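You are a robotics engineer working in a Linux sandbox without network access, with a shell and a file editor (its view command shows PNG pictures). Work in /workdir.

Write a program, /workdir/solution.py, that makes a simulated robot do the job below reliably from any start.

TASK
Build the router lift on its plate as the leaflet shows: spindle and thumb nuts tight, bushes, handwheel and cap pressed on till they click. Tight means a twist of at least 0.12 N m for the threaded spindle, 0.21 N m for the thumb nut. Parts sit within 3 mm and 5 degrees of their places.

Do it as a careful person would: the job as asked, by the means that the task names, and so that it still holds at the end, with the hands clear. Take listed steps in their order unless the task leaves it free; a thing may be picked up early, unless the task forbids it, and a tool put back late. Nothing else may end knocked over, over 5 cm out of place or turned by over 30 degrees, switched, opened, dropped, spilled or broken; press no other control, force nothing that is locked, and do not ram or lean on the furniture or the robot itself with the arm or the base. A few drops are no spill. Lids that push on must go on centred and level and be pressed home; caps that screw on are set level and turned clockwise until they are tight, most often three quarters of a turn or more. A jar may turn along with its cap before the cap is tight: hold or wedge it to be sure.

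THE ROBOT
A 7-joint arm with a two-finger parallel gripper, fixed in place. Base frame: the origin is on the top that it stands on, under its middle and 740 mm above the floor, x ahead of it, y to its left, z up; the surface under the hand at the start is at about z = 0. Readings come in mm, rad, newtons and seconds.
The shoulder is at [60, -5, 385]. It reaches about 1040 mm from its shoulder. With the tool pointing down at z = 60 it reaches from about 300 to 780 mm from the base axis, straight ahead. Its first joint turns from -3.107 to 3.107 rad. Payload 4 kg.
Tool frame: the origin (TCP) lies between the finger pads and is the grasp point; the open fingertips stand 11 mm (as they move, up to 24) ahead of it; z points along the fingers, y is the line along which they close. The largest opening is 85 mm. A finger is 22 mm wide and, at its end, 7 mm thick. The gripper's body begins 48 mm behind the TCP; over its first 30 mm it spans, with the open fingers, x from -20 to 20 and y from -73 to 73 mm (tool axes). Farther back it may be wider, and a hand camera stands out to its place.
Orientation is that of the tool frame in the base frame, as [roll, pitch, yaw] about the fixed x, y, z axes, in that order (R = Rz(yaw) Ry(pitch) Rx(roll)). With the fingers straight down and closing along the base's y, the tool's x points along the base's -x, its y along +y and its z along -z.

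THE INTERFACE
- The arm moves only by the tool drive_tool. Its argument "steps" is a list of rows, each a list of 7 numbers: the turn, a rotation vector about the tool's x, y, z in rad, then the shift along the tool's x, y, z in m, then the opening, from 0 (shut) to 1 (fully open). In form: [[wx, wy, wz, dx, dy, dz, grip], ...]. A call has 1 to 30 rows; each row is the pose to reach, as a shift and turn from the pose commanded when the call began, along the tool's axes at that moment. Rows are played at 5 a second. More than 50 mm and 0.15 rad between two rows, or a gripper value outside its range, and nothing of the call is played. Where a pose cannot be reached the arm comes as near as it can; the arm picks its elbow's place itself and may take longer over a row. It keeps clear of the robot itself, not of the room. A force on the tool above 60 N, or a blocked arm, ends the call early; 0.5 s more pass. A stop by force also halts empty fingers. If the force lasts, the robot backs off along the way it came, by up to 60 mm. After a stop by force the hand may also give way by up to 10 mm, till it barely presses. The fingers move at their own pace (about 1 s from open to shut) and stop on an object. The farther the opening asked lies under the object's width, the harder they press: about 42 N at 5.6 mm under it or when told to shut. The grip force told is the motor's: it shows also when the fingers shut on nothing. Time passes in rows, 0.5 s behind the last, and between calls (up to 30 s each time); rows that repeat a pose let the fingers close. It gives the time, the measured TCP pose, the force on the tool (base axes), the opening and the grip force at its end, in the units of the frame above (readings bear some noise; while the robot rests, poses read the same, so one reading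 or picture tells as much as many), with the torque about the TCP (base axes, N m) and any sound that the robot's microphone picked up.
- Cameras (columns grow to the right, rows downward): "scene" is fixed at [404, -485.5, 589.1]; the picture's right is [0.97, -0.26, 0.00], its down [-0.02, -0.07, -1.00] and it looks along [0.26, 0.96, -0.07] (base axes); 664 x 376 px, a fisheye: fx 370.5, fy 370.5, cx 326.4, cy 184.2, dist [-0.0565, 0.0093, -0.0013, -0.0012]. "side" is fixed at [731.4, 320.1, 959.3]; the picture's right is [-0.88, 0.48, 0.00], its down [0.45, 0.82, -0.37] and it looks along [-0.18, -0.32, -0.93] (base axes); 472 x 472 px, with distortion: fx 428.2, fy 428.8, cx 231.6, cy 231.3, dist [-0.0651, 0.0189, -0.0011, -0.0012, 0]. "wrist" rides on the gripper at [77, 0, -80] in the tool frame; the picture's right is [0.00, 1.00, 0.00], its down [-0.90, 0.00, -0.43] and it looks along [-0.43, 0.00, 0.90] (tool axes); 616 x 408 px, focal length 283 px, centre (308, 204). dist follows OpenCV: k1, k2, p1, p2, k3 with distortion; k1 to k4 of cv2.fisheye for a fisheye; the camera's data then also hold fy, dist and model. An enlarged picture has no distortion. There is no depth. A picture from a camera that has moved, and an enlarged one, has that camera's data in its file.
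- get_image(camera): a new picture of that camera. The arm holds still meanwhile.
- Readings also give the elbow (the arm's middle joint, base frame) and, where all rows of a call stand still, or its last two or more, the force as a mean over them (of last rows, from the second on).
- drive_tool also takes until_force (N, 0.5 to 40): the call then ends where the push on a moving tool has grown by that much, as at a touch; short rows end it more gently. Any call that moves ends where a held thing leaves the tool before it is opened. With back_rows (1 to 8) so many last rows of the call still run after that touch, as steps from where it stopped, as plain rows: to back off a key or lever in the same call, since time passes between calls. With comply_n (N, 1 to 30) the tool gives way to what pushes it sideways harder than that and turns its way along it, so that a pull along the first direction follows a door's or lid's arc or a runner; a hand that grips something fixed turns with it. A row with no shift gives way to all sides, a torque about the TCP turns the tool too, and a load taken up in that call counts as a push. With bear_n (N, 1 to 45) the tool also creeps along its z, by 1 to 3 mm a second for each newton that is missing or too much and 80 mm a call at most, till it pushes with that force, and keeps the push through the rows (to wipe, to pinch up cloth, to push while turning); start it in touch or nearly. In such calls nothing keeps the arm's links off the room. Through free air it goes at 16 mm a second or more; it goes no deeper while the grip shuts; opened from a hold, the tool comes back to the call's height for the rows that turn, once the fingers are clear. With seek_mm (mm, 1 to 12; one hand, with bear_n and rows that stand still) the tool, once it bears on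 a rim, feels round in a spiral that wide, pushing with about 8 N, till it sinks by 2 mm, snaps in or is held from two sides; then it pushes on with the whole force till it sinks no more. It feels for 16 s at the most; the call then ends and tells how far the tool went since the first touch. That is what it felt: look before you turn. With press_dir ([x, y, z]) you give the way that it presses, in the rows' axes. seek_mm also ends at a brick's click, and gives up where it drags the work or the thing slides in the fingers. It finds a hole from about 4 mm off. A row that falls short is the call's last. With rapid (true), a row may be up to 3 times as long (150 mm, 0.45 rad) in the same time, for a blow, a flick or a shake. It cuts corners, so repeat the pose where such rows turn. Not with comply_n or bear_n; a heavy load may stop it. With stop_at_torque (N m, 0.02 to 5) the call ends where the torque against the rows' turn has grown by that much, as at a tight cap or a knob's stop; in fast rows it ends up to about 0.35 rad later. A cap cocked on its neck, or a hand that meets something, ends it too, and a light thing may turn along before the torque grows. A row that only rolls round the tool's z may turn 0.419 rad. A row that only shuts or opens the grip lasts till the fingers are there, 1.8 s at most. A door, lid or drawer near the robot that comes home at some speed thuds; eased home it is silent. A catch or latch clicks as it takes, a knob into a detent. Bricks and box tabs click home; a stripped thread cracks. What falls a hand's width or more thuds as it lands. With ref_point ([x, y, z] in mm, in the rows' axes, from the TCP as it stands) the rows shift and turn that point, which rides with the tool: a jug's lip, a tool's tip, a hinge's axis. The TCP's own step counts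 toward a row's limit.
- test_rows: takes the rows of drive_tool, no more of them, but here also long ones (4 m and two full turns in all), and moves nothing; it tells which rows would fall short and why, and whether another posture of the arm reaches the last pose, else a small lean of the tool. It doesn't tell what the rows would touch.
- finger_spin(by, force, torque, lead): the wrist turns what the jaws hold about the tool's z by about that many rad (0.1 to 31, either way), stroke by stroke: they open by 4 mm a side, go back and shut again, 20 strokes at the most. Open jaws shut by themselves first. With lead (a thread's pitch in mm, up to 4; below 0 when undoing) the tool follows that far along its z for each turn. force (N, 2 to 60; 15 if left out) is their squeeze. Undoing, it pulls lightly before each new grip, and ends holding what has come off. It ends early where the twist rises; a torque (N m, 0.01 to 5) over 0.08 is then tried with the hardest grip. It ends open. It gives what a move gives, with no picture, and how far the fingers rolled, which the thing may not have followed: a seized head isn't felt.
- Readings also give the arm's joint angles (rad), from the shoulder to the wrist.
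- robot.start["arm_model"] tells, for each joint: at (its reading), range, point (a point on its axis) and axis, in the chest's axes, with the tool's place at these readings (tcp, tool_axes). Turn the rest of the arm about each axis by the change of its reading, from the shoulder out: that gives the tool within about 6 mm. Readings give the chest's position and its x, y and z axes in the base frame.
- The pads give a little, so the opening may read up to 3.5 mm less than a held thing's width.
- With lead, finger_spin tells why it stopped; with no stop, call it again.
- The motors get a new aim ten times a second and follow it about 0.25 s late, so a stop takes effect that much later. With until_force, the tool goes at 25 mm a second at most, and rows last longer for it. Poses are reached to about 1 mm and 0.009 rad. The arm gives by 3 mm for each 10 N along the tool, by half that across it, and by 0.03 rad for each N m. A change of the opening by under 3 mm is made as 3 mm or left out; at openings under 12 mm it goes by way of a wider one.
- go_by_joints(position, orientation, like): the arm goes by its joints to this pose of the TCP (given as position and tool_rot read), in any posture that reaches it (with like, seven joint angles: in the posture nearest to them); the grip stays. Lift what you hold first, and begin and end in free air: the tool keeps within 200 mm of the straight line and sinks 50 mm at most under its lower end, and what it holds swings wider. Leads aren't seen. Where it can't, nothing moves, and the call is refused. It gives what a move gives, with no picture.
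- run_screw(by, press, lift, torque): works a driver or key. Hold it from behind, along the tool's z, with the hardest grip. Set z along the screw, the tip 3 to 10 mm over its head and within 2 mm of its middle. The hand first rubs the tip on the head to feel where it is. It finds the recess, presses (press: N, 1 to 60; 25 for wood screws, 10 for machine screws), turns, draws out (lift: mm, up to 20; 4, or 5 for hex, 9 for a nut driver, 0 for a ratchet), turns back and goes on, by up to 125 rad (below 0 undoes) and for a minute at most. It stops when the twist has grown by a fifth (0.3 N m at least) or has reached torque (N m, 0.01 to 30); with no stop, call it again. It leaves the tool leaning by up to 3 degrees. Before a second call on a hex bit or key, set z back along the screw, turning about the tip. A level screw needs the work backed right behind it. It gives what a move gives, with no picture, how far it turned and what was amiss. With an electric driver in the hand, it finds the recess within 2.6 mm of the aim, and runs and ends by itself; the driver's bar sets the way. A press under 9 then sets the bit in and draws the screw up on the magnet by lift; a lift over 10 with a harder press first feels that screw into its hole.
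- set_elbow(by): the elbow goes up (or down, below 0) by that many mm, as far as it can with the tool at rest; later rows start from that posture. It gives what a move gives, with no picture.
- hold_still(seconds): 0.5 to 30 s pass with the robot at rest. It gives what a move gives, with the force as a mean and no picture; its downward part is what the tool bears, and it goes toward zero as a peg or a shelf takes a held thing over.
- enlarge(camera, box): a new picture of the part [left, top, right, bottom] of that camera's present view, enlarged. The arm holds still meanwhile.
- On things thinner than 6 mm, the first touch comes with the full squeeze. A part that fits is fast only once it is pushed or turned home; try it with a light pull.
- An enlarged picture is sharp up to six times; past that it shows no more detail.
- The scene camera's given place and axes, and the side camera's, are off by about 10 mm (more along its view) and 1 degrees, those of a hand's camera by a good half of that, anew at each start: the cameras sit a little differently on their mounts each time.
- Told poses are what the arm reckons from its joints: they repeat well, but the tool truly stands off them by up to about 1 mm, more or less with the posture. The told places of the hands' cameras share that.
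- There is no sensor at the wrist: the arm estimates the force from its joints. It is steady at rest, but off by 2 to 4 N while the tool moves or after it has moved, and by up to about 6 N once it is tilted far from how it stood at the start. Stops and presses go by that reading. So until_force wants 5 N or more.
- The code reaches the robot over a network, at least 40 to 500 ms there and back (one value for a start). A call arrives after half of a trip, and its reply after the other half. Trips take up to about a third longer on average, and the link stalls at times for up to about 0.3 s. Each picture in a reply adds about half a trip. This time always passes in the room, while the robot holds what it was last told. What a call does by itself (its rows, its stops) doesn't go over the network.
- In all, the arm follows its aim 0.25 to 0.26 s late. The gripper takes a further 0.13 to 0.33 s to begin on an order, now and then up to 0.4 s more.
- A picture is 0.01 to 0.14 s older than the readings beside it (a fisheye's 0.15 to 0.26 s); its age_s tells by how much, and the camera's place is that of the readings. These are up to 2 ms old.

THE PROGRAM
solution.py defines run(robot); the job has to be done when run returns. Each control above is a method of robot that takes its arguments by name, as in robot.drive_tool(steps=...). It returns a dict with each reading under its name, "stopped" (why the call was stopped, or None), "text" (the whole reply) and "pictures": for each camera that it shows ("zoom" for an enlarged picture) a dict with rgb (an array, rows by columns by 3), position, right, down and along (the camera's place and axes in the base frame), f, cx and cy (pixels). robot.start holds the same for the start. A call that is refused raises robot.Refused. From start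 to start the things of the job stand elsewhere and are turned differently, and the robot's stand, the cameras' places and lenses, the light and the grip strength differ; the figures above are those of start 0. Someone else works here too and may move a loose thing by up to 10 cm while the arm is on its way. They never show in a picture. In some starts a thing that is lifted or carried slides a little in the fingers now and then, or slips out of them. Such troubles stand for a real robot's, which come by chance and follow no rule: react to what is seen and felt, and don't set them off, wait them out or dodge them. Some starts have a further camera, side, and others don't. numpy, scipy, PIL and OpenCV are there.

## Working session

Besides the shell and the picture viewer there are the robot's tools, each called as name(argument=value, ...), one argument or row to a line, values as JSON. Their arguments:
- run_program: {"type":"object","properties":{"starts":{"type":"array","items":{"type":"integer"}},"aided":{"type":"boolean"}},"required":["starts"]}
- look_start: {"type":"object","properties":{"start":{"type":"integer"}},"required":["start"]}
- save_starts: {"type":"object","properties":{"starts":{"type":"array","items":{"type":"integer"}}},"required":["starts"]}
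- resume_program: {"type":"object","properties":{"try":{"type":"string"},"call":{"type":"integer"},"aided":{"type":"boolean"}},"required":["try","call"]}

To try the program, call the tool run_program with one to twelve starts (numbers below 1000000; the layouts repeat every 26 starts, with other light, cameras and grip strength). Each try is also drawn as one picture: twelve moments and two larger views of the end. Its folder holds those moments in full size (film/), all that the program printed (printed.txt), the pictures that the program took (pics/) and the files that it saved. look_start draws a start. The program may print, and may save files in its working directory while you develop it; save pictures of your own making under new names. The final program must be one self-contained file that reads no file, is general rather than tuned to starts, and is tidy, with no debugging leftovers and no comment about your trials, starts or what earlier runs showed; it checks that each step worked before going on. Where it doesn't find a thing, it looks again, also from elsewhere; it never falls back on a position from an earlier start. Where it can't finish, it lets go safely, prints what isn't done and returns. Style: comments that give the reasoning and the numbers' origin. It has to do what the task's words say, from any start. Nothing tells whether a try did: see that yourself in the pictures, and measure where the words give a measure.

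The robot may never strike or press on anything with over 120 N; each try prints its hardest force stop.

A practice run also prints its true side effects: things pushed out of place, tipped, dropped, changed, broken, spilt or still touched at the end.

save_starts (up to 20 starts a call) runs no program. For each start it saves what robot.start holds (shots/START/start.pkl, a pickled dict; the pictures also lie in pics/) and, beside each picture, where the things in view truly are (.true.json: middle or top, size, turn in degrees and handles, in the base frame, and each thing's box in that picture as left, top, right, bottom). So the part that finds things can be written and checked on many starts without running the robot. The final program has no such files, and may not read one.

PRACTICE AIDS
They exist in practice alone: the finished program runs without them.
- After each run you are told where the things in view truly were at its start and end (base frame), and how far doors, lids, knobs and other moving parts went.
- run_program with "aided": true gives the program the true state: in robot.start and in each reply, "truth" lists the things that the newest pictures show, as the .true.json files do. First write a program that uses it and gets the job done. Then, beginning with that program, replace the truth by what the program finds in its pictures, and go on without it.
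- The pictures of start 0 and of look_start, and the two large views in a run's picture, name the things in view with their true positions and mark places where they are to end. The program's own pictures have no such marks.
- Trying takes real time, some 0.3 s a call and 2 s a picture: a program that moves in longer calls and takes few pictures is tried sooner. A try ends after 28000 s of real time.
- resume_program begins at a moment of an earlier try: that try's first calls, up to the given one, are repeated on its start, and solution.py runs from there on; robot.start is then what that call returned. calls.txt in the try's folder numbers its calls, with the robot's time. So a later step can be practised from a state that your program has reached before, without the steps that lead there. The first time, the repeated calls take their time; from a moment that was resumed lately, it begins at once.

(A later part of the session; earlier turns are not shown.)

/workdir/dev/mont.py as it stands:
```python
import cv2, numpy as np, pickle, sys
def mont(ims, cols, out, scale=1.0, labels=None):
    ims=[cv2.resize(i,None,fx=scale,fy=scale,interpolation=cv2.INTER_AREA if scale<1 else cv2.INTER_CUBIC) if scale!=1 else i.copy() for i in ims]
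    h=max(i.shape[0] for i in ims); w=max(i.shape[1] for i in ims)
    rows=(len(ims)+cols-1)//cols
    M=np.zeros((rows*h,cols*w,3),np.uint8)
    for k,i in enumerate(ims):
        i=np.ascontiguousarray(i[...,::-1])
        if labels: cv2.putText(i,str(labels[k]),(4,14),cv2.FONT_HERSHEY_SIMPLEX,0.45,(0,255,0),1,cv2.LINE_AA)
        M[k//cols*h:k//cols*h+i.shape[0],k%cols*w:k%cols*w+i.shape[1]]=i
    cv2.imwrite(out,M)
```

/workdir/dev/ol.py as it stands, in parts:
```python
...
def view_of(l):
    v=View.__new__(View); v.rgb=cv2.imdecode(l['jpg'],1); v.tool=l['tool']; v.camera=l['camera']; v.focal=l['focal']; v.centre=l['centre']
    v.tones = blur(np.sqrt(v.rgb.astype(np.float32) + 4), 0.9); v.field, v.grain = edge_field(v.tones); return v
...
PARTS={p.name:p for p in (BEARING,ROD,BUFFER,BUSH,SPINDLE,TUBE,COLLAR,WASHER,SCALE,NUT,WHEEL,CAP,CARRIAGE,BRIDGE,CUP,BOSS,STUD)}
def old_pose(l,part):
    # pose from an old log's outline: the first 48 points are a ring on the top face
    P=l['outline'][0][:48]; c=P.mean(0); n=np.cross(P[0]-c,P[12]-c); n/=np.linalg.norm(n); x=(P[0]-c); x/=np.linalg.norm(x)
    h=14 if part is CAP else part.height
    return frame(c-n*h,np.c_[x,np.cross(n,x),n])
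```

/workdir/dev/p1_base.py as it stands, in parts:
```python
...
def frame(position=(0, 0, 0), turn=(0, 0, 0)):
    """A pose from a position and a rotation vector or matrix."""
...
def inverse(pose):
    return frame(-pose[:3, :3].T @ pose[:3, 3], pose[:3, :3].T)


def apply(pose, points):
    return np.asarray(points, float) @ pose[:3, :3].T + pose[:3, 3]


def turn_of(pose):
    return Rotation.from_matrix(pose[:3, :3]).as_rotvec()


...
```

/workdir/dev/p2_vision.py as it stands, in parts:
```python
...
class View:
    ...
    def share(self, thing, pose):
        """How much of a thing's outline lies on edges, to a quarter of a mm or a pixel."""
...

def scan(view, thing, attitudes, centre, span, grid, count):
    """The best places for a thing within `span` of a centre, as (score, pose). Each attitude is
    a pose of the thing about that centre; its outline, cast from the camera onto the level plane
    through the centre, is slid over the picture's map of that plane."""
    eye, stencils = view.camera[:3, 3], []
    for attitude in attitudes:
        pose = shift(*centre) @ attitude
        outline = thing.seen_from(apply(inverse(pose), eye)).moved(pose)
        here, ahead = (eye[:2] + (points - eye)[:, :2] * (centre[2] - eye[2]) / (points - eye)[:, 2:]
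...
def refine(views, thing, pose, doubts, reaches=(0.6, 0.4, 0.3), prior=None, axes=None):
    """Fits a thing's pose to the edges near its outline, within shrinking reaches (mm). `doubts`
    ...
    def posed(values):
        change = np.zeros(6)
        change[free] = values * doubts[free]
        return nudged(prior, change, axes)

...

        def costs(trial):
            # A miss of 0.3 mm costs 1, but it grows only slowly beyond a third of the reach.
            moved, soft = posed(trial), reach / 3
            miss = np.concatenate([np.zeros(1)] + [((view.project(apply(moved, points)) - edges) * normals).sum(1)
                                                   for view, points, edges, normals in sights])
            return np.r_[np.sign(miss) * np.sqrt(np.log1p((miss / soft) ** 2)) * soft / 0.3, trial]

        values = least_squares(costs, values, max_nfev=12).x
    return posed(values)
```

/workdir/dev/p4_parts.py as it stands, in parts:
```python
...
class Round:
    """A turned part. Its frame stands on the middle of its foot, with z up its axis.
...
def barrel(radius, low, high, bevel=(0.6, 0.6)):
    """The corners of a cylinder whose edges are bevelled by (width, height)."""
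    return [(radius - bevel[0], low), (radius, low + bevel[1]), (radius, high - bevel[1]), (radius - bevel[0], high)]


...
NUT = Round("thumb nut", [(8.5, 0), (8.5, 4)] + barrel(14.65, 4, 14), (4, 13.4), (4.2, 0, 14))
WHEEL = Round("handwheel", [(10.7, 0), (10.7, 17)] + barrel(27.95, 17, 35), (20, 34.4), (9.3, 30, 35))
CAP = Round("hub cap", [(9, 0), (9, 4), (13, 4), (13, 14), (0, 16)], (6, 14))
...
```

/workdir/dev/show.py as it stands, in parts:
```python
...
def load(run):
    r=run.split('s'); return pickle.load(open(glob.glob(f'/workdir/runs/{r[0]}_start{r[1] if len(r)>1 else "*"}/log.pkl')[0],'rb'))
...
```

```bash
cd /workdir/dev; cat p5_job.old; cat dbg.py t8.py mk.sh
```

```text
# ---------------------------------------------------------------- handling

SHOULDER = np.array([60.0, 0.0, 385.0])
# The wrist lies 310 mm behind the TCP. Upper arm (421) and forearm (314) hold it 262 to 715 mm
# from the shoulder while the elbow stays 0.1 rad and more off its limits.
WRIST, NEAREST, FARTHEST = 310.0, 262.0, 715.0
PAD_HALF = 11.0


def stretch(pose):
    return np.linalg.norm(apply(pose, (0, 0, -WRIST)) - SHOULDER)


def outward(point):
    return np.arctan2(point[1] - SHOULDER[1], point[0] - SHOULDER[0])


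def lean_for(points, yaw):
    """The least lean with which the TCP reaches all these points."""
    for lean in sorted(np.arange(-0.5, 0.91, 0.05), key=abs):
        if all(NEAREST <= stretch(tool_down(point, yaw, lean)) <= FARTHEST for point in points):
            return lean
    raise Trouble("it lies out of reach")


def within_reach(pose):
    """The pose, drawn towards the shoulder as far as need be."""
    while stretch(pose) > FARTHEST:
        pose = shift(*-3 * np.array([np.cos(outward(pose[:, 3])), np.sin(outward(pose[:, 3]))])) @ pose
    return pose


class Builder:
    def __init__(self, arm, plate):
        self.arm, self.plate = arm, plate
        self.board = plate[2, 3]
        self.front = heading(plate) - np.pi / 2
        self.skyline = 145.0      # the highest thing on the board
        self.part = self.hold = None

    def on_plate(self, x=0.0, y=0.0, z=0.0):
        return self.plate @ shift(x, y, z)

    def travel(self, goal):
        """Up over everything, across, and down."""
        arm = self.arm
        hang = 26 if self.part is None else max(26, -(arm.aim[:3, :3] @ self.hold[:3, 3])[2])
        level = self.board + self.skyline + 15 + hang
        start = within_reach(at_height(arm.aim, max(level, arm.aim[2, 3])))
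        end = within_reach(at_height(goal, max(level, goal[2, 3])))
        first = at_height(arm.aim, min(arm.aim[2, 3] + 30, start[2, 3]))
        last = at_height(goal, min(goal[2, 3] + 30, end[2, 3]))
        # The last joint can't go all the way round: it is at zero with the camera outward.
        roll = arm.joints[6] + wrap(heading(start) - outward(start[:, 3]) - arm.joints[6])
        turn = wrap(heading(end) - outward(end[:, 3])) - roll + wrap(outward(end[:, 3]) - outward(start[:, 3]))
        unturned = end @ frame(turn=end[2, :3] * -turn)
        across = [between(start, unturned, share) for share in (0, 0.25, 0.5, 0.75, 1)]
        across = [pose @ frame(turn=pose[2, :3] * turn * k / 4) for k, pose in enumerate(across)]
        arm.move(within_reach(first), start, *across, end, within_reach(last), goal, step=40 if self.part is None else 30)

    def sight(self, part, guess, span, doubts=(2, 2, 0.7), views=()):
        """Fits a standing part in a new picture."""
        view = self.arm.look(apply(guess, part.top.points), span + 3)
        turn = 0.03 if part.yaws else 0
        pose = sweep(view, part.top, guess, (span, span, 0, 0, 0, turn), 0.5 if part.yaws else 0.3)
        pose, share = refine([view, *views], part.top, pose, (*doubts, 0, 0, turn))
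        note("sight " + part.name, view, part.top.moved(pose), share, (inverse(guess) @ pose)[:3, 3], turn_of(inverse(guess) @ pose)[2])
        return pose, share, view

    def look_down(self, point):
        """Brings the camera straight over a point."""
        yaw = outward(point)
        for lean in np.arange(0, 0.8, 0.1):
            pose = tool_down((0, 0, 0), yaw, lean)
            spot = np.r_[point[:2] - apply(pose, self.arm.mount[:3, 3])[:2], self.board + self.skyline + 42]
            pose = shift(*spot) @ pose
            while stretch(pose) < NEAREST:
                pose = shift(z=10) @ pose
            if stretch(pose) <= FARTHEST:
                break
        self.travel(pose)

    def sink(self, drop, step, force=7.0):
        """Straight down until it touches. Tells whether it did."""
        arm = self.arm
        goal = shift(z=-drop) @ arm.aim
        stopped = arm.play(arm.rows([goal], step) + [goal], until_force=force)
        if stopped and "force" not in stopped:
            raise Trouble(stopped)
        return stopped is not None

    def pick(self, part, guess, least=None):
        arm = self.arm
        self.look_down(apply(guess, (*part.middle, part.height)))
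        pose, share, view = self.sight(part, guess, 5)
        top = apply(pose, (*part.middle, part.height))
        yaw = outward(top)
        if part.yaws:
            yaw = min(heading(pose), heading(pose) + np.pi, key=lambda angle: abs(wrap(angle - yaw)))
        lean = lean_for([top + (0, 0, 10), top + (0, 0, 60)], yaw)
        if least is not None:
            lean = max(lean, least)
        grip = self.grip_pose(part, pose, yaw, lean)
        arm.opening = part.width + 14
        self.travel(shift(z=part.depth + 22) @ grip)
        pose, share, view = self.sight(part, pose, 3, views=[view])
        if share < 0.35:
            note("lost", arm.look())
            raise Trouble("not there")
        if part.yaws:
            yaw = min(heading(pose), heading(pose) + np.pi, key=lambda angle: abs(wrap(angle - yaw)))
        grip = self.grip_pose(part, pose, yaw, lean)
        arm.move(shift(z=part.depth + 4) @ grip)
        if self.sink(part.depth + 4, 3):
            raise Trouble("the fingers met something")
        arm.set_opening(0)
        self.part, self.hold = part, inverse(arm.pose) @ pose
        note("gripped", None, None, arm.width, self.hold[:3, 3], arm.reply["ft_force"], arm.reply["gripper_force"], lean)
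        self.hold[1, 3] -= apply(self.hold, (*part.middle, part.height))[1]
        arm.move(shift(z=32) @ arm.aim, step=8)

    def grip_pose(self, part, pose, yaw, lean):
        """The tool's pose to take a standing part. Leaning, a corner of the fingertips is lowest;
        it goes to the part's gripping depth, 4 mm beside the part's axis."""
        tilt = tool_down((0, 0, 0), yaw, lean)
        share = min(1.0, abs(lean) / 0.15)
        corner = apply(tilt, (-np.sign(lean) * 8, 0, fingertip(part.width)))
        touch = apply(tilt, (-np.sign(lean) * 4 * share, 0, fingertip(part.width) - part.depth / 2))
        top = apply(pose, (*part.middle, part.height))
        return shift(top[0] - touch[0], top[1] - touch[1], top[2] - part.depth - corner[2]) @ tilt

    def check_hold(self):
        """Sees how the part sits in the fingers."""
        arm, part = self.arm, self.part
        guess = arm.pose @ self.hold
        outline = part.top + part.sides(apply(inverse(guess), (arm.pose @ arm.mount)[:3, 3]))
        view = arm.look(apply(guess, outline.points), 6)
        guess = view.tool @ self.hold
        pose = sweep(view, outline, guess, (4, 1.5, 4, 0, 0, 0), 0.3)
        pose, share = refine([view], outline, pose, (2, 2, 0.6, 0.02, 0.02, 0.02 if part.yaws else 0), prior=guess)
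        hold = inverse(view.tool) @ pose
        note("held " + part.name, view, outline.moved(pose), share, hold[:3, 3] - self.hold[:3, 3], inverse(view.tool)[:3, :3] @ pose[:3, :3] @ turn_of(inverse(guess) @ pose), arm.width)
        if share < 0.35 or arm.width < part.width - 4:
            note("lost hold", arm.look())
            raise Dropped("gone")
        return hold

    def tool_for(self, target, yaw):
        """The tool's pose that stands the held part upright on the target."""
        if self.part.yaws:
            yaw = outward(target[:, 3])
            return min((target @ spin(turn) @ inverse(self.hold) for turn in self.part.yaws),
                       key=lambda pose: abs(wrap(heading(pose) - yaw)))
        axis = self.hold[:3, 2]
        pose = tool_down((0, 0, 0), yaw, np.arctan2(axis[0], -axis[2]))
        return shift(*(target[:3, 3] - apply(pose, self.hold[:3, 3]))) @ pose

    def foot(self):
        return (self.arm.pose @ self.hold)[2, 3] - self.board

    def fit(self, mouth, seat, yaw, last=None):
        """Lowers the held part: its foot goes in at `mouth` and on down to `seat`."""
        arm = self.arm
        entry, floor = mouth[2, 3] - self.board, seat[2, 3] - self.board
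        self.travel(self.tool_for(shift(z=14) @ mouth, yaw))
        self.hold = self.check_hold()
        tries = [(0, 0)] + [(r * np.cos(a), r * np.sin(a)) for r, n in ((1.0, 6), (2.0, 10)) for a in np.arange(n) * 2 * np.pi / n]
        for dx, dy in tries:
            arm.move(self.tool_for(shift(dx, dy, 3) @ mouth, yaw))
            touched = self.sink(min(10, entry + 5 - floor), 1.3)
            note("entry", None, None, touched, self.foot(), (arm.pose @ self.hold)[:2, 3] - mouth[:2, 3], arm.reply["ft_force"])
            if self.foot() < max(entry - 3, floor + 1.3):
                break
        else:
            raise Trouble("no way in")
        if self.foot() > floor + 1.3:
            goal = self.tool_for(shift(z=-2) @ seat, yaw)
            touched = arm.play(arm.rows([goal], 3) + [goal], until_force=10)
            note("seat", None, None, bool(touched), self.foot(), (arm.pose @ self.hold)[:2, 3] - seat[:2, 3], arm.reply["ft_force"])

    def press(self, part, place, yaw, opening):
        arm = self.arm
        arm.opening = opening
        top = apply(place, (0, 0, part.height + fingertip(opening)))
        arm.move(tool_down(top + (0, 0, 25), yaw), tool_down(top + (0, 0, 7), yaw), step=10)
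        for force in (30, 40):
            self.sink(7 + 0.5 * force, 1.2, force)
            note("press", None, None, arm.pose[2, 3] - top[2], arm.reply["ft_force"], arm.width)
            clicked = "snap" in arm.reply["text"] or "click" in arm.reply["text"]
            arm.move(tool_down(top + (0, 0, 7), yaw), step=5)
            if clicked:
                return
        raise Trouble("no click")

    def screw(self, pitch, torque):
        arm, part = self.arm, self.part
        if slant(arm.aim) > 0.03:
            axis = shift(*(arm.aim @ self.hold)[:3, 3])
            start = shift(z=-1) @ arm.aim
            stopped = arm.play([axis @ shift(z=-pitch * a / 2 / np.pi) @ spin(-a) @ inverse(axis) @ start for a in np.arange(0, 1.6, 0.1)])
            note("started", None, None, stopped, self.foot(), arm.reply["ft_force"])
            standing = frame((arm.pose @ self.hold)[:3, 3])
            self.release(part.depth + 22)
            arm.move(shift(z=part.depth + 22) @ self.grip_pose(part, standing, self.front, 0))
            standing = self.sight(part, standing, 8)[0]
            arm.move(shift(z=part.depth + 4) @ self.grip_pose(part, standing, self.front, 0))
            self.sink(part.depth + 4, 3)
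            self.part, self.hold = part, inverse(arm.pose) @ standing
        for _ in range(6):
            reply = arm.call("finger_spin", by=31, force=40, torque=torque, lead=pitch)
            note("spun", None, None, reply["stopped"], self.foot(), reply["fingers rolled"])
            if reply["stopped"]:
                return

    def release(self, rise=30):
        arm = self.arm
        arm.set_opening(self.part.width + 10)
        self.part = self.hold = None
        arm.move(shift(z=rise) @ arm.aim, step=15)

    def measure(self, thing, x, z, span=5):
        guess = self.on_plate(x, 0, z)
        self.look_down(apply(guess, (0, 0, thing.height)))
        return self.sight(thing, guess, span)[0]

    def seated(self, part, place):
        arm = self.arm
        top = apply(place, (0, 0, part.height))
        yaw = heading(arm.aim) if part.yaws else self.front
        height = self.board + self.skyline + 42
        reach = 0.7 * (height + 80 - top[2]) - 77
        self.travel(tool_down((top[0] + reach * np.cos(yaw), top[1] + reach * np.sin(yaw), height), yaw))
        say("joints", arm.joints)
        if abs(arm.joints[2]) > 0.4:
            arm.call("set_elbow", by=80)
            say("joints", arm.joints)
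        view = self.arm.look(apply(place, part.rim.points), 10)
        pose = sweep(view, part.rim, place, (1.0, 1.0, 6, 0, 0, 0), 0.3)
        pose, share = refine([view], part.rim, pose, (0.3, 0.3, 4, 0, 0, 0.02 if part.yaws else 0), prior=place)
        note("seated " + part.name, view, part.rim.moved(pose), share, (inverse(place) @ pose)[:3, 3])

    def straighten(self, x):
        for _ in range(3):
            rod, place = self.measure(ROD, x, 10, 6), self.on_plate(x, 0, 10)
            off = (rod - place)[:2, 3]
            if np.linalg.norm(off) < 1.1:
                return
            yaw = np.arctan2(off[1], off[0]) + np.pi / 2
            yaw = min(yaw, yaw + np.pi, key=lambda angle: abs(wrap(angle - self.front)))
            self.arm.opening = 30
            grip = shift(z=ROD.depth - 8) @ self.grip_pose(ROD, place, yaw, 0)
            self.travel(shift(z=16) @ grip)
            self.sink(16, 3)
            self.arm.set_opening(0)
            self.arm.set_opening(30)

    def install(self, part, tray, x, seat, guide, guide_z, finish=None, stop=None, entry=None):
        place = self.on_plate(x, 0, seat)
        if part is BRIDGE:
            self.straighten(-ROD_X)
            self.straighten(ROD_X)
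        if part.yaws:
            mouth = self.on_plate(x, 0, guide.height + guide_z)
        else:
            mouth = at_height(self.measure(guide, x, guide_z), self.board + (entry or guide.height + guide_z))
        self.pick(part, self.on_plate(*tray, 0 if part not in (WASHER, BRIDGE) else 12 if part is WASHER else 8), 0.15 if part is CARRIAGE else None)
        yaw = self.front + np.sign(x) * np.pi / 4
        if part is BRIDGE:
            self.skyline = 180
        self.fit(mouth, self.on_plate(x, 0, stop or seat), yaw)
        if isinstance(finish, tuple):
            self.screw(*finish)
        elif finish:
            self.release(part.depth + 10)
            self.press(part, place, yaw, finish)
        self.skyline = max(self.skyline, seat + part.height)
        if self.part:
            self.arm.set_opening(part.width + 10)
            self.part = self.hold = None
        self.seated(part, place)


STEPS = [
    (BEARING, (-180, -110), 0, 18, CUP, 0),
    (ROD, (195, 40), -ROD_X, 10, BOSS, 0),
    (ROD, (255, 40), ROD_X, 10, BOSS, 0),
    (BUFFER, (-250, -110), -ROD_X, 30, ROD, 10, None, 62),
    (BUFFER, (-320, -110), ROD_X, 30, ROD, 10, None, 62),
    (CARRIAGE, (-265, 35), 0, 38, ROD, 10),
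    (BUSH, (-250, -180), -ROD_X, 40, ROD, 10, 15, 42),
    (BUSH, (-320, -180), ROD_X, 40, ROD, 10, 15, 42),
    (SPINDLE, (315, 40), 0, 20, CARRIAGE, 38, (3.0, 0.17), 32),
    (TUBE, (195, -30), -STUD_X, 10, STUD, 0),
    (TUBE, (255, -30), STUD_X, 10, STUD, 0),
    (BRIDGE, (0, -150), 0, 118, STUD, 0),
    (COLLAR, (-180, -170), 0, 118, SPINDLE, 20),
    (WASHER, (195, -95), -STUD_X, 128, STUD, 0, None, 130),
    (WASHER, (255, -95), STUD_X, 128, STUD, 0, None, 130),
    (SCALE, (190, -170), 0, 136, SPINDLE, 20),
    (NUT, (325, -95), -STUD_X, 131, STUD, 0, (1.25, 0.3), 139),
    (NUT, (325, -30), STUD_X, 131, STUD, 0, (1.25, 0.3), 139),
    (WHEEL, (265, -170), 0, 145, SPINDLE, 20, 26, 147),
    (CAP, (340, -170), 0, 176, WHEEL, 145, 0.1, 178, 180),
]


import pickle, time
np.set_printoptions(suppress=True, precision=3, linewidth=200)
LOG = []
CALLS = [0]
LOGF = None
def say(*a):
    global LOGF
    if LOGF is None: LOGF = open('log.txt', 'w')
    print(*a, file=LOGF, flush=True)
def note(tag, view=None, outline=None, *values):
    k = len(LOG)
    say(f"[{k}] c{CALLS[0]} {tag}", *[np.round(v, 3) if not isinstance(v, (str, bool, np.bool_, type(None))) else v for v in values])
    item = dict(tag=tag, values=values)
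    if view is not None:
        item.update(jpg=cv2.imencode('.jpg', view.rgb, [cv2.IMWRITE_JPEG_QUALITY, 98, cv2.IMWRITE_JPEG_SAMPLING_FACTOR, cv2.IMWRITE_JPEG_SAMPLING_FACTOR_444])[1], tool=view.tool, camera=view.camera, focal=view.focal, centre=view.centre,
                    px=None if outline is None else view.project(outline.points), outline=None if outline is None else (outline.points, outline.tangents))
    LOG.append(item)
def dump():
    pickle.dump(LOG, open('log.pkl', 'wb'))
class Counter:
    def __init__(s, robot, n=0): s._r = robot; s.n = n; s.start = robot.start; s.Refused = robot.Refused
    def __getattr__(s, name):
        f = getattr(s._r, name)
        def g(**kw):
            s.n += 1; CALLS[0] = s.n; r = f(**kw)
            t = r.get('text', '')
            for ln in t.split('\n'):
                if ln and ln.split(':')[0] not in ('time_s','position','tool_rot','ft_force','torque','grip_width','gripper_force','joint angles','elbow','chest position','chest axes',"joints allow a turn about the tool's z of",'taken','mean force') and 'times; it has' not in ln and 'mean force' not in ln and "on the row's line" not in ln:
                    say(f'   <{s.n} {name}> {ln}', r.get('joint angles', ''))
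            return r
        return g
def setup(robot, state=None):
    arm = Arm(robot)
    if state is None:
        arm.move(at_height(arm.pose, 430))
        plate = calibrate(arm, find_plate(arm))
    else:
        plate, arm.mount = map(np.array, state); arm.opening = arm.width
    say('STATE', (plate.round(6).tolist(), arm.mount.round(6).tolist()), 'call', robot.n)
    return arm, Builder(arm, plate)
def run(robot):
  robot=Counter(robot)
  t0=time.time()
  try:
    arm,b=setup(robot)
    for k,step in enumerate(STEPS):
        say('STEP',k,step[0].name,'call',robot.n,'t',arm.reply['time_s'],'real',round(time.time()-t0))
        for attempt in range(3):
            try:
                b.install(*step); break
            except Trouble as e:
                say('TROUBLE',e); print(k,step[0].name,e)
                note('trouble',arm.look())
                if 'left the tool' not in str(e) and 'gone' not in str(e): raise
                b.part=b.hold=None; arm.opening=60; p=arm.pose[:3,3].copy(); b.look_down(p); note('after drop',arm.look()); 
                note('after drop',arm.look(np.array([[p[0],p[1],30]]),60))
    arm.move(at_height(arm.aim,330)); note('end',arm.look())
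    print('DONE')
  except Trouble as e: print('FAILED',k,step[0].name,e)
  finally: dump()
#!/bin/bash
cd /workdir/dev; cat p[0-9]_*.py dbg.py $1 > ../solution.py; python3 -m py_compile ../solution.py; date
```

```bash
cd /workdir/dev; cat ol.py g1.py g2.py show.py s1.py; ls /workdir /workdir/tries 2>/dev/null | head -50; nproc; free -g
```

```text
# offline helpers: load the program's parts
import glob,sys
for f in sorted(glob.glob('/workdir/dev/p[0-9]_*.py')): exec(open(f).read())
exec(open('/workdir/dev/dbg.py').read())
from show import load,img
from mont import mont
def view_of(l):
    v=View.__new__(View); v.rgb=cv2.imdecode(l['jpg'],1); v.tool=l['tool']; v.camera=l['camera']; v.focal=l['focal']; v.centre=l['centre']
    v.tones = blur(np.sqrt(v.rgb.astype(np.float32) + 4), 0.9); v.field, v.grain = edge_field(v.tones); return v
def over(l,v,thing,pose,g=0.6):
    l=dict(l); l['px']=v.project(apply(pose,v.outline_of(thing,pose).points)); return img(l,g=g)
PARTS={p.name:p for p in (BEARING,ROD,BUFFER,BUSH,SPINDLE,TUBE,COLLAR,WASHER,SCALE,NUT,WHEEL,CAP,CARRIAGE,BRIDGE,CUP,BOSS,STUD)}
def old_pose(l,part):
    # pose from an old log's outline: the first 48 points are a ring on the top face
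    P=l['outline'][0][:48]; c=P.mean(0); n=np.cross(P[0]-c,P[12]-c); n/=np.linalg.norm(n); x=(P[0]-c); x/=np.linalg.norm(x)
    h=14 if part is CAP else part.height
    return frame(c-n*h,np.c_[x,np.cross(n,x),n])
from ol import *
L=load('010')
plate=np.array([[-0.705706, -0.708504, -0.000877, 540.971675], [0.708505, -0.705706, -0.000417, 17.452338], [-0.000323, -0.000915, 1.0, 19.159759], [0.0, 0.0, 0.0, 1.0]])
def gfit(views,make,p0,reaches=(1.5,1.0,0.6,0.4),names=None):
    p=np.array(p0,float); n=len(p)
    for reach in reaches:
        o=make(p); S=[(v,v.pixels_per_mm(o.points),*v.edges_near(o,reach)) for v in views]
        def cost(q):
            o=make(q); m=np.concatenate([((v.project(o.points)-e)*nn).sum(1)[f]/s for v,s,e,nn,f in S])
            return np.r_[np.sign(m)*np.sqrt(np.log1p((m/(reach/3))**2)),(q-p0)*0.02]
        p=least_squares(cost,p).x
    print(dict(zip(names or range(n),p.round(2))))
    return p
def ln(a,b,n): 
    a,b=np.array(a,float),np.array(b,float); s=(np.arange(n)[:,None]+.5)/n
    return Outline(a+s*(b-a),np.tile((b-a)/np.linalg.norm(b-a),(n,1)))
def hexa(r,z):
    c=[(r*np.sin(k*np.pi/3),r*np.cos(k*np.pi/3),z) for k in range(7)]
    return join(ln(c[k],c[k+1],5) for k in range(6))
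if __name__=='__main__':
    def carr(p):
        x,y,yaw,h,hx,y0,y1,rh,ry,ri,ro,h1,h2=p
        ring=circle(ro,h,0,ry,96); ring=ring.only(np.sin((np.arange(96)+.5)*2*np.pi/96)<0.7)
        o=join([circle(rh,h,-60),circle(rh,h,60),circle(ri,h,0,ry,96),ring,ln((-hx,y1,h),(hx,y1,h),40),ln((-hx,y1,h),(-hx,y0,h),12),ln((hx,y1,h),(hx,y0,h),12),ln((-hx,y0,h),(-30,y0,h),12),ln((hx,y0,h),(30,y0,h),12),hexa(h1,h),hexa(h2,h)])
        return o.moved(plate@shift(-265+x,35+y,0)@spin(yaw/100))
    V=[view_of(L[k]) for k in range(5)]
    for vs in ([0,1,2],[3,4],[0,1,2,3,4]):
        p=gfit([V[k] for k in vs],carr,[0,-0.7,0,22,83,-19,25.5,9.2,-52,32.5,42.5,11.5,6.6],names='x y yaw h hx y0 y1 rh ry ri ro h1 h2'.split())
    ims=[]
    for k in (0,3,4):
        l=dict(L[k]); l['px']=V[k].project(carr(p).points); ims.append(img(l))
    V=[view_of(L[k]) for k in (5,6,7)]
    def bush(p):
        x,y,h,r1,r2=p
        return join([circle(r1,h),circle(r2,h)]).moved(plate@shift(-250+x,-180+y,0))
    for v in V:
        q=sweep(v,BUSH.top,plate@shift(-250,-180,0),(3,3,0,0,0,0),0.2); print((inverse(plate)@q)[:3,3]); 
        q=refine([v],BUSH.top,q,(2,2,3,0,0,0))[0]; print('  ',(inverse(plate)@q)[:3,3])
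    p=gfit(V,bush,[0,-0.8,27,6.4,11.9],names='x y h r1 r2'.split())
    for k,v in zip((5,6,7),V):
        l=dict(L[k]); o=bush(p)+join([circle(12.45,p[2]-z) for z in (0.6,4,8)]+[circle(9,0)]).moved(plate@shift(-250+p[0],-180+p[1],0)); l['px']=v.project(o.points); ims.append(img(l,g=0.6))
    mont(ims,3,'/workdir/tmp/m.png',1.0,['']*6)
from ol import *
L=load('017s9'); ims=[];names=[];seen=set()
for l in L:
    if l['tag'].startswith('held'):
        p=PARTS[l['tag'][5:]]
        if p.is_bar or p.name in seen: continue
        seen.add(p.name); v=view_of(l); q=old_pose(l,p); q=refine([v],p,q,(1,1,1,.01,.01,0))
        ims.append(over(l,v,p,q)); names.append(f'{p.name} {v.share(p,q):.2f}')
mont(ims,3,'/workdir/tmp/m.png',1.0,names)
import sys,glob,pickle,cv2,numpy as np
from mont import mont
def load(run):
    r=run.split('s'); return pickle.load(open(glob.glob(f'/workdir/runs/{r[0]}_start{r[1] if len(r)>1 else "*"}/log.pkl')[0],'rb'))
def img(l,over=True,g=0.75):
    im=cv2.imdecode(l['jpg'],1); im=(255*(im/255.)**g).astype(np.uint8)
    if over and l['px'] is not None:
        for x,y in l['px']:
            if abs(x)<5000 and abs(y)<5000: cv2.circle(im,(int(x*16),int(y*16)),14,(0,255,0),-1,cv2.LINE_AA,4)
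    return im
if __name__=='__main__':
    # show.py scale[n] run:list ...
    sc=float(sys.argv[1].rstrip('n')); ims=[];names=[]
    for arg in sys.argv[2:]:
        run,sel=arg.split(':'); L=load(run); ks=[]
        for a in sel.split(','):
            if a[0].isdigit():
                b=a.split('-'); ks+=list(range(int(b[0]),int(b[-1])+1))
            else: ks+=[k for k,l in enumerate(L) if a in l['tag']]
        for k in ks:
            if k<len(L) and 'jpg' in L[k]: ims.append(img(L[k],'n' not in sys.argv[1])); names.append(f"{run} {k} {L[k]['tag']}")
    mont(ims,min(len(ims),int(1850/(616*sc))),'/workdir/tmp/m.png',sc,names)

S1=([[-0.705706, -0.708504, -0.000877, 540.971675], [0.708505, -0.705706, -0.000417, 17.452338], [-0.000323, -0.000915, 1.0, 19.159759], [0.0, 0.0, 0.0, 1.0]], [[-0.004803, -0.904104, -0.427286, 78.58826], [0.999986, -0.005215, -0.000206, -1.083436], [-0.002042, -0.427281, 0.904116, -81.187398], [0.0, 0.0, 0.0, 1.0]])
/workdir:
__pycache__
dev
pics
runs
shots
solution.py
start0
tmp
2
               total        used        free      shared  buff/cache   available
Mem:               3           0           3           0           0           3
Swap:              0           0           0
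```

View /workdir/start0/pics/000_side.png

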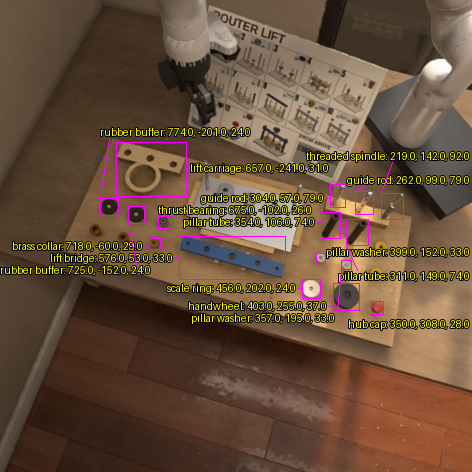

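```bash
cd /workdir/dev; cat > g3.py <<'EOF'
from ol import *
import collections
R=collections.defaultdict(list)
for run in ['017s%d'%k for k in (1,4,5,6,8,9,10,11)]+['016s%d'%k for k in (0,2,3,4,5,6)]:
    L=load(run)
    for l in L:
        if l['tag'].startswith('held'):
            p=PARTS[l['tag'][5:]]
            if p.is_bar: continue
            v=view_of(l); q0=old_pose(l,p)
            ax=frame(apply(q0,(0,0,np.mean(p.band))),v.tool[:3,:3])
            q=refine([v],p,q0,(3,3,3,.02,.03,0),reaches=(0.6,0.4,0.3,0.2),axes=ax)
            d=inverse(ax)@q@inverse(q0)@ax
            R[p.name].append(np.r_[d[:3,3],turn_of(d)[:2]*100,v.share(p,q)])
for k,a in R.items():
    a=np.array(a); print(f'{k:18s} n={len(a):2d} med',np.median(a,0).round(2),'mad',(1.48*np.median(abs(a-np.median(a,0)),0)).round(2),'z',np.sort(a[:,2]).round(1)[[0,1,-2,-1]])
EOF
time python3 g3.py; python3 show.py 1.0n "017s9:held threaded,held handwheel,sight threaded,sight handwheel"
```

```text
thrust bearing     n=14 med [ 0.   -0.    0.    0.   -0.    0.91] mad [0.   0.   0.   0.   0.   0.03] z [0. 0. 0. 0.]
guide rod          n=22 med [ 0.    0.    0.   -0.    0.    0.71] mad [0.   0.   0.   0.   0.   0.03] z [-0. -0.  0.  0.]
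rubber buffer      n=22 med [ 0.    0.    0.   -0.    0.    0.88] mad [0.   0.   0.   0.   0.   0.03] z [-0. -0.  0.  0.]
bush               n=16 med [ 0.   0.   0.  -0.  -0.   0.9] mad [0.   0.   0.   0.   0.   0.03] z [-0. -0.  0.  0.]
threaded spindle   n= 7 med [ 0.    0.    0.   -0.    0.    0.57] mad [0.   0.   0.   0.   0.   0.04] z [0. 0. 0. 0.]
pillar tube        n=12 med [ 0.  -0.   0.   0.  -0.   0.8] mad [0.   0.   0.   0.   0.   0.05] z [-0.  0.  0.  0.]
brass collar       n= 4 med [ 0.   0.   0.   0.  -0.   0.9] mad [0.   0.   0.   0.   0.   0.01] z [0. 0. 0. 0.]
pillar washer      n= 8 med [ 0.    0.    0.   -0.   -0.    0.86] mad [0.   0.   0.   0.   0.   0.01] z [-0. -0.  0.  0.]
scale ring         n= 4 med [ 0.   -0.    0.    0.   -0.    0.82] mad [0.   0.   0.   0.   0.   0.05] z [0. 0. 0. 0.]
thumb nut          n= 8 med [ 0.    0.    0.    0.   -0.    0.83] mad [0.   0.   0.   0.   0.   0.01] z [0. 0. 0. 0.]
handwheel          n= 4 med [ 0.   -0.   -0.    0.   -0.    0.68] mad [0.   0.   0.   0.   0.   0.02] z [-0. -0. -0. -0.]
hub cap            n= 4 med [ 0.   -0.    0.   -0.   -0.    0.85] mad [0. 0. 0. 0. 0. 0.] z [0. 0. 0. 0.]
real	0m5.480s
user	0m5.243s
sys	0m0.321s
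```

View /workdir/tmp/m.png

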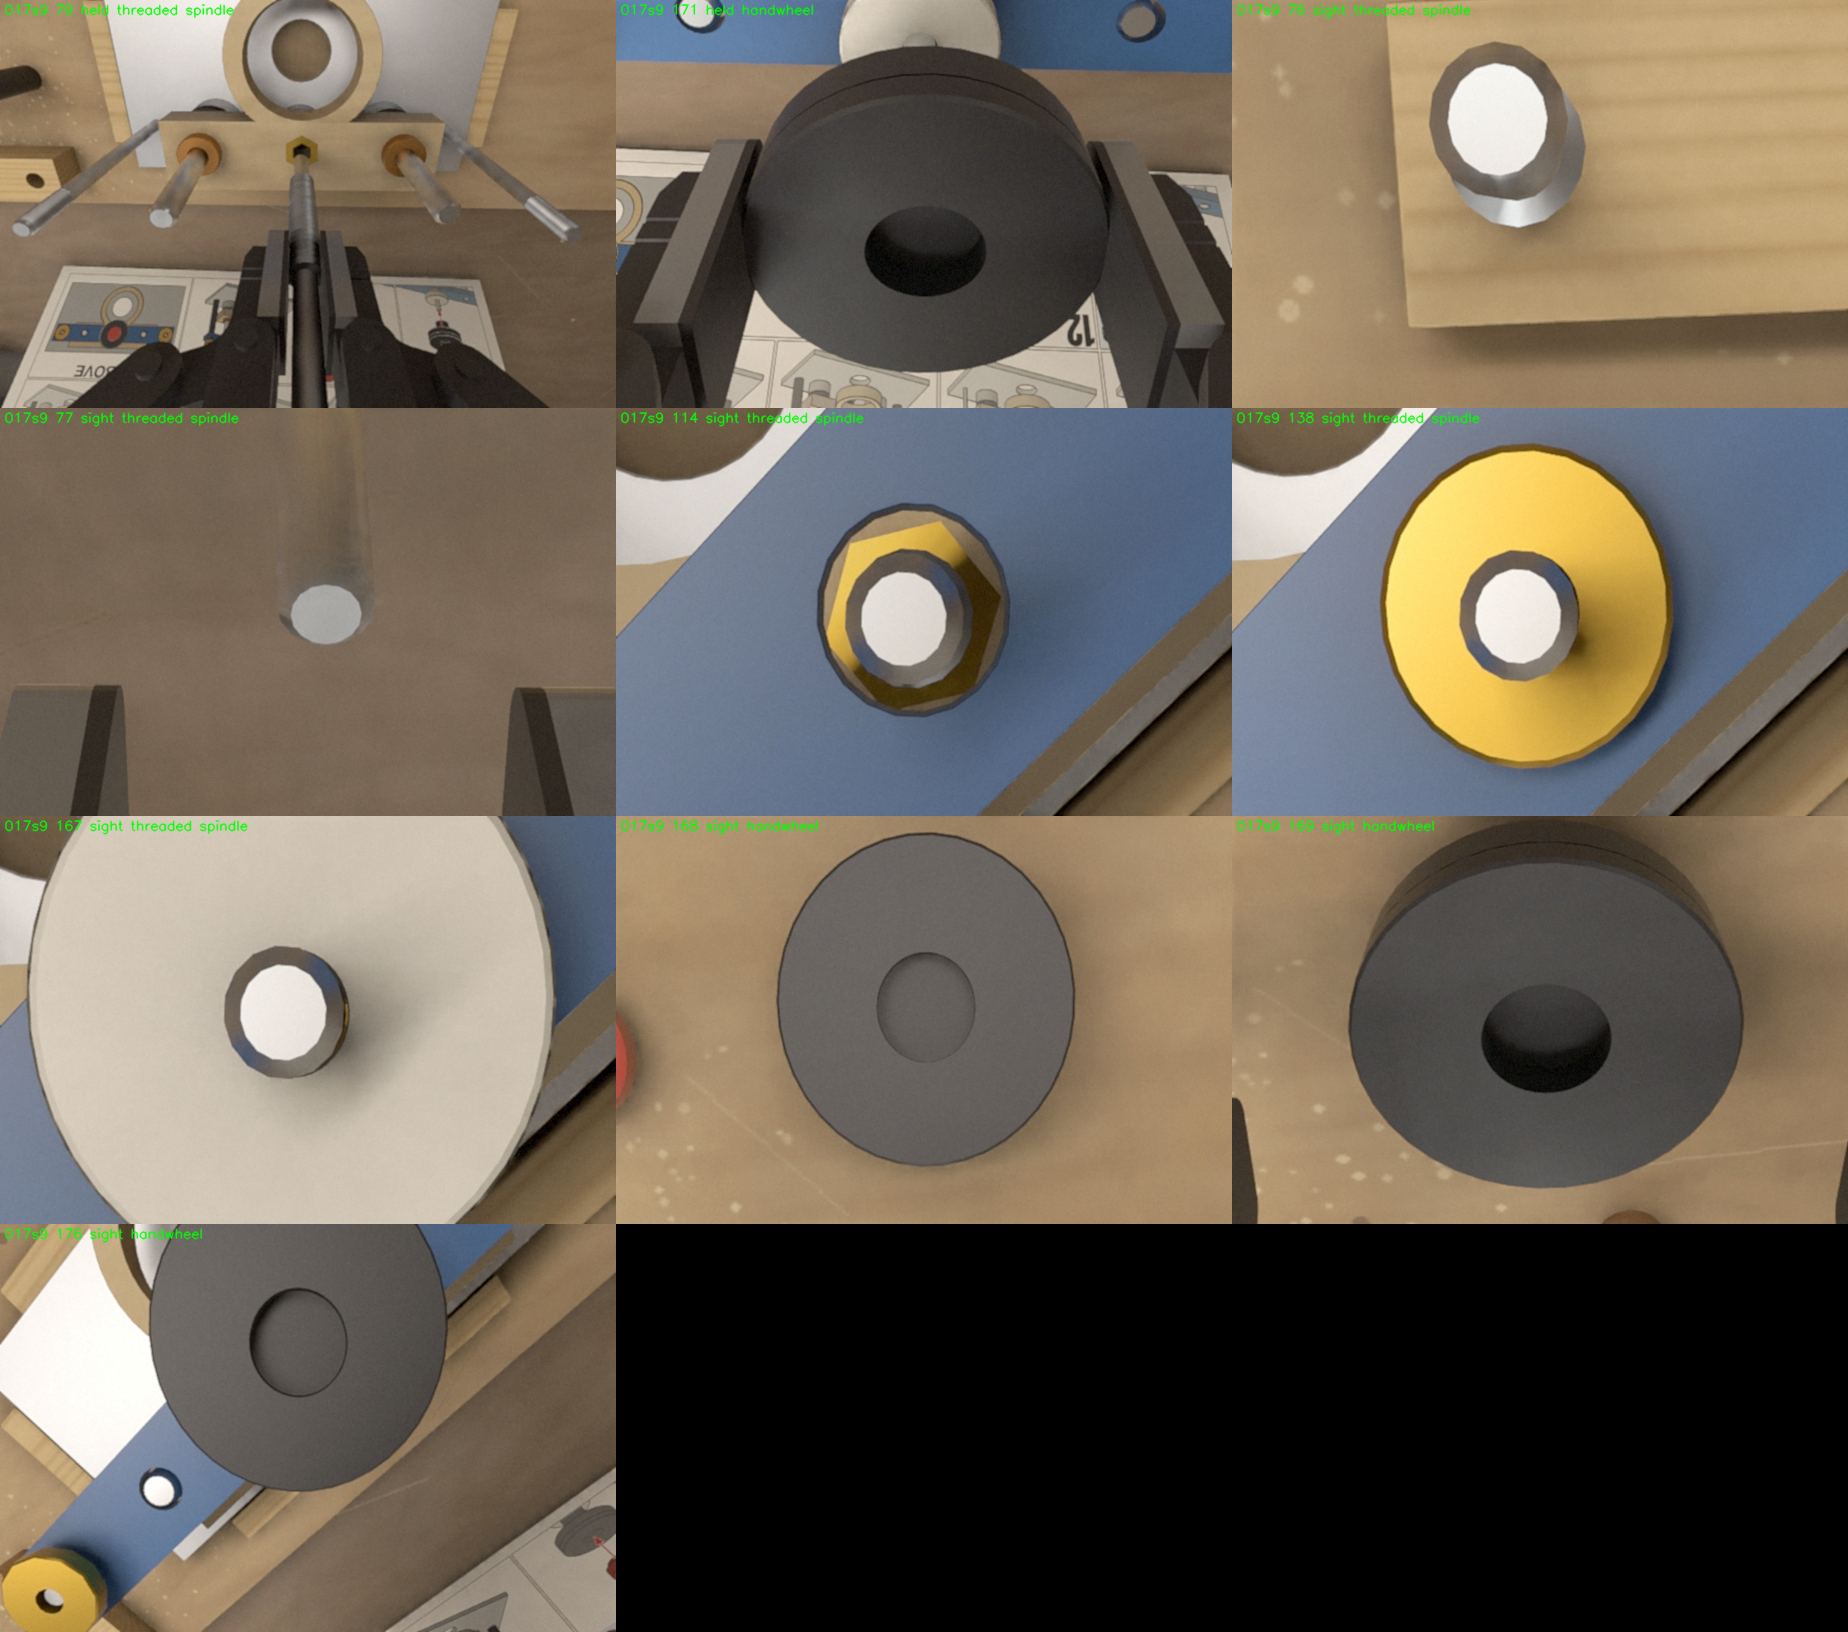

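```bash
cd /workdir/dev; python3 - <<'EOF'
s=open('p2_vision.py').read()
s=s.replace("""        values = least_squares(costs, values, max_nfev=12).x
    return posed(values)""","""        values = minimise(costs, values)
    return posed(values)""")
s=s.replace("""def scan(view""","""def minimise(costs, values):
    \"\"\"Least squares in steps from the given values, which are in units of their expected errors.\"\"\"
    return values + least_squares(lambda step: costs(values + step), np.zeros(len(values)), max_nfev=15).x


def scan(view""")
open('p2_vision.py','w').write(s)
s=open('p4_parts.py').read()
s=s.replace("""WHEEL = Round("handwheel", [(10.7, 0), (10.7, 17)] + barrel(27.95, 17, 35), (20, 34.4), (9.3, 30, 35))""","""WHEEL = Round("handwheel", [(10.7, 0), (10.7, 20)] + barrel(27.95, 20, 35), (21, 34.4), (9.3, 27, 35))""")
open('p4_parts.py','w').write(s)
EOF
time python3 g3.py
```

```text
thrust bearing     n=14 med [ 0.24 -0.   -0.28  0.04 -0.19  0.9 ] mad [0.08 0.02 0.12 0.14 0.15 0.04] z [-0.4 -0.4  0.1  1.7]
guide rod          n=22 med [ 0.44  0.01 -0.51  0.   -0.21  0.71] mad [0.27 0.03 0.32 0.03 0.17 0.03] z [-0.8 -0.8 -0.   0.7]
rubber buffer      n=22 med [-0.07 -0.    0.11 -0.08 -0.06  0.87] mad [0.07 0.01 0.1  0.23 0.29 0.05] z [-0.1 -0.   0.5  0.5]
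bush               n=16 med [-0.09  0.01  0.12 -0.27 -0.33  0.9 ] mad [0.12 0.01 0.15 0.47 0.5  0.04] z [-0.4 -0.2  0.3  0.5]
threaded spindle   n= 7 med [ 0.33 -0.01 -0.03 -0.04  0.54  0.66] mad [0.45 0.05 0.64 0.04 0.17 0.02] z [-0.5 -0.1  1.7  3.7]
pillar tube        n=12 med [-0.02 -0.    0.04  0.   -0.04  0.8 ] mad [0.2  0.01 0.21 0.01 0.13 0.05] z [-0.2 -0.2  0.2  0.2]
brass collar       n= 4 med [ 0.08  0.01 -0.08 -0.05 -0.26  0.89] mad [0.01 0.02 0.01 0.25 0.19 0.  ] z [-0.2 -0.1 -0.1 -0.1]
pillar washer      n= 8 med [ 0.3   0.01 -0.37  0.01  0.14  0.85] mad [0.08 0.03 0.09 0.22 0.22 0.04] z [-1.1 -0.8 -0.3 -0.3]
scale ring         n= 4 med [ 0.17  0.01 -0.17 -0.09 -0.19  0.82] mad [0.22 0.06 0.25 0.61 0.24 0.04] z [-0.5 -0.3 -0.   0. ]
thumb nut          n= 8 med [ 0.13 -0.01 -0.11  0.06  0.34  0.83] mad [0.08 0.01 0.11 0.26 0.12 0.01] z [-0.2 -0.2  0.1  0.1]
handwheel          n= 4 med [ 0.01 -0.   -0.03  0.07 -0.5   0.8 ] mad [0.02 0.02 0.05 0.06 0.13 0.04] z [-0.1 -0.1 -0.   0.3]
hub cap            n= 4 med [-0.29 -0.02  0.4   0.06 -0.69  0.9 ] mad [0.04 0.03 0.09 0.18 0.07 0.02] z [0.3 0.4 0.4 0.6]
real	0m6.655s
user	0m6.643s
sys	0m0.172s
```

```bash
cd /workdir/dev; sed -i 's/R\[p.name\].append(np.r_\[d\[:3,3\],/R[p.name].append(np.r_[(inverse(v.tool)@q)[:3,3]-(inverse(v.tool)@q0)[:3,3]+l["values"][1],/' g3.py; python3 g3.py; grep -A3 "held thrust\|held hub" /workdir/runs/017_start{4,5,9,10}/log.txt | grep -v "<" | cut -c1-170 | head -40
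```

```text
thrust bearing     n=14 med [-0.06 -0.08  0.02  0.04 -0.19  0.9 ] mad [0.3  0.08 0.4  0.14 0.15 0.04] z [-0.6 -0.4  1.2  3.3]
guide rod          n=22 med [ 0.47  0.04 -0.51  0.   -0.21  0.71] mad [0.32 0.25 0.43 0.03 0.17 0.03] z [-1.  -1.   0.   0.4]
rubber buffer      n=22 med [ 0.22 -0.09  0.04 -0.08 -0.06  0.87] mad [0.21 0.08 0.36 0.23 0.29 0.05] z [-0.8 -0.8  0.7  0.8]
bush               n=16 med [ 0.14 -0.06  0.01 -0.27 -0.33  0.9 ] mad [0.32 0.19 0.55 0.47 0.5  0.04] z [-1.  -0.9  0.6  0.8]
threaded spindle   n= 7 med [ 0.02  0.03  0.52 -0.04  0.54  0.66] mad [0.26 0.15 0.84 0.04 0.17 0.02] z [-0.7 -0.1  2.3  4. ]
pillar tube        n=12 med [ 0.14 -0.1   0.15  0.   -0.04  0.8 ] mad [0.24 0.31 0.27 0.01 0.13 0.05] z [-0.4 -0.4  0.4  0.7]
brass collar       n= 4 med [ 0.09 -0.02 -0.31 -0.05 -0.26  0.89] mad [0.05 0.04 0.02 0.25 0.19 0.  ] z [-0.3 -0.3 -0.3 -0.2]
pillar washer      n= 8 med [ 0.46 -0.04 -0.71  0.01  0.14  0.85] mad [0.26 0.06 0.35 0.22 0.22 0.04] z [-2.  -1.2 -0.5 -0.5]
scale ring         n= 4 med [ 0.6  -0.05 -0.38 -0.09 -0.19  0.82] mad [0.49 0.01 0.3  0.61 0.24 0.04] z [-1.1 -0.6 -0.2 -0.2]
thumb nut          n= 8 med [ 0.08 -0.07  0.02  0.06  0.34  0.83] mad [0.1  0.09 0.22 0.26 0.12 0.01] z [-0.4 -0.3  0.2  0.5]
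handwheel          n= 4 med [ 0.27 -0.09 -0.3   0.07 -0.5   0.8 ] mad [0.28 0.16 0.29 0.06 0.13 0.04] z [-0.5 -0.5 -0.1 -0. ]
hub cap            n= 4 med [-1.1  -0.1   1.04  0.06 -0.69  0.9 ] mad [0.25 0.13 0.11 0.18 0.07 0.02] z [0.8 1.  1.1 1.2]
/workdir/runs/017_start4/log.txt:[15] c34 held thrust bearing 0.91 [-0.125 -0.114  0.015] [ 0.001 -0.007  0.   ] 25.1
/workdir/runs/017_start4/log.txt-[16] c36 entry False 18.14 [0.044 0.142] [-1.   2.1  2.8]
/workdir/runs/017_start4/log.txt-joints [0.052, 0.766, -0.164, 1.403, 0.133, 0.979, 0.545]
/workdir/runs/017_start4/log.txt-[17] c39 seated thrust bearing 0.812 [-0.319 -0.048 -0.044]
--
/workdir/runs/017_start4/log.txt:[176] c402 held hub cap 0.811 [-0.682 -0.162  0.648] [-0.003 -0.011 -0.   ] 26.0
/workdir/runs/017_start4/log.txt-[177] c404 entry False 176.726 [-0.444 -0.265] [0.4 1.7 1.6]
/workdir/runs/017_start4/log.txt-[178] c408 press 1.246 [0.5 2.5 1.2] 0.0
--
/workdir/runs/017_start5/log.txt:[15] c34 held thrust bearing 0.953 [-0.883 -0.079  0.24 ] [ 0.003 -0.004  0.   ] 25.5
/workdir/runs/017_start5/log.txt-[16] c36 entry False 17.933 [-0.018 -0.07 ] [-1.5  1.1  2.4]
/workdir/runs/017_start5/log.txt-joints [-0.068, 0.754, -0.148, 1.426, 0.12, 0.972, 0.682]
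/workdir/runs/017_start5/log.txt-[17] c39 seated thrust bearing 0.979 [-0.517 -0.006 -0.66 ]
--
/workdir/runs/017_start5/log.txt:[178] c419 held hub cap 0.798 [-1.342 -0.016  0.63 ] [-0.005 -0.012 -0.   ] 26.1
/workdir/runs/017_start5/log.txt-[179] c421 entry True 180.769 [1.478 0.427] [-0.2 -1.3 -0.1]
/workdir/runs/017_start5/log.txt-[180] c423 entry True 180.769 [2.878 0.727] [-0.1 -0.8 -0.7]
/workdir/runs/017_start5/log.txt-[181] c425 entry True 180.869 [2.278 1.627] [-0.2 -0.5 -0.5]
--
/workdir/runs/017_start9/log.txt:[15] c34 held thrust bearing 0.927 [-0.21   0.099  0.184] [ 0.    -0.007  0.   ] 25.2
/workdir/runs/017_start9/log.txt-[16] c36 entry True 18.36 [ 0.048 -0.04 ] [0.3 0.9 1.9]
/workdir/runs/017_start9/log.txt-joints [0.054, 0.764, -0.161, 1.405, 0.133, 0.979, 0.553]
/workdir/runs/017_start9/log.txt-[17] c39 seated thrust bearing 0.938 [-0.367 -0.005 -0.438]
--
/workdir/runs/017_start9/log.txt:[180] c430 held hub cap 0.753 [-0.525  0.098  0.511] [ 0.001 -0.015  0.   ] 25.9
/workdir/runs/017_start9/log.txt-[181] c432 entry False 176.836 [-0.425 -0.641] [ 0.7 -0.5  2.7]
/workdir/runs/017_start9/log.txt-[182] c436 press 0.897 [0.4 1.4 2.6] 0.0
--
/workdir/runs/017_start10/log.txt:[15] c34 held thrust bearing 0.966 [-0.65 -0.14  0.75] [-0.003 -0.003 -0.   ] 25.5
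/workdir/runs/017_start10/log.txt-[16] c36 entry True 20.763 [ 0.012 -0.073] [ 1.6  0.6 -0.8]
/workdir/runs/017_start10/log.txt-[17] c38 entry True 21.963 [1.112 0.527] [-0.8 -0.1  0.2]
/workdir/runs/017_start10/log.txt-[18] c40 entry True 20.863 [0.512 0.727] [-0.3 -0.6  0.6]
```

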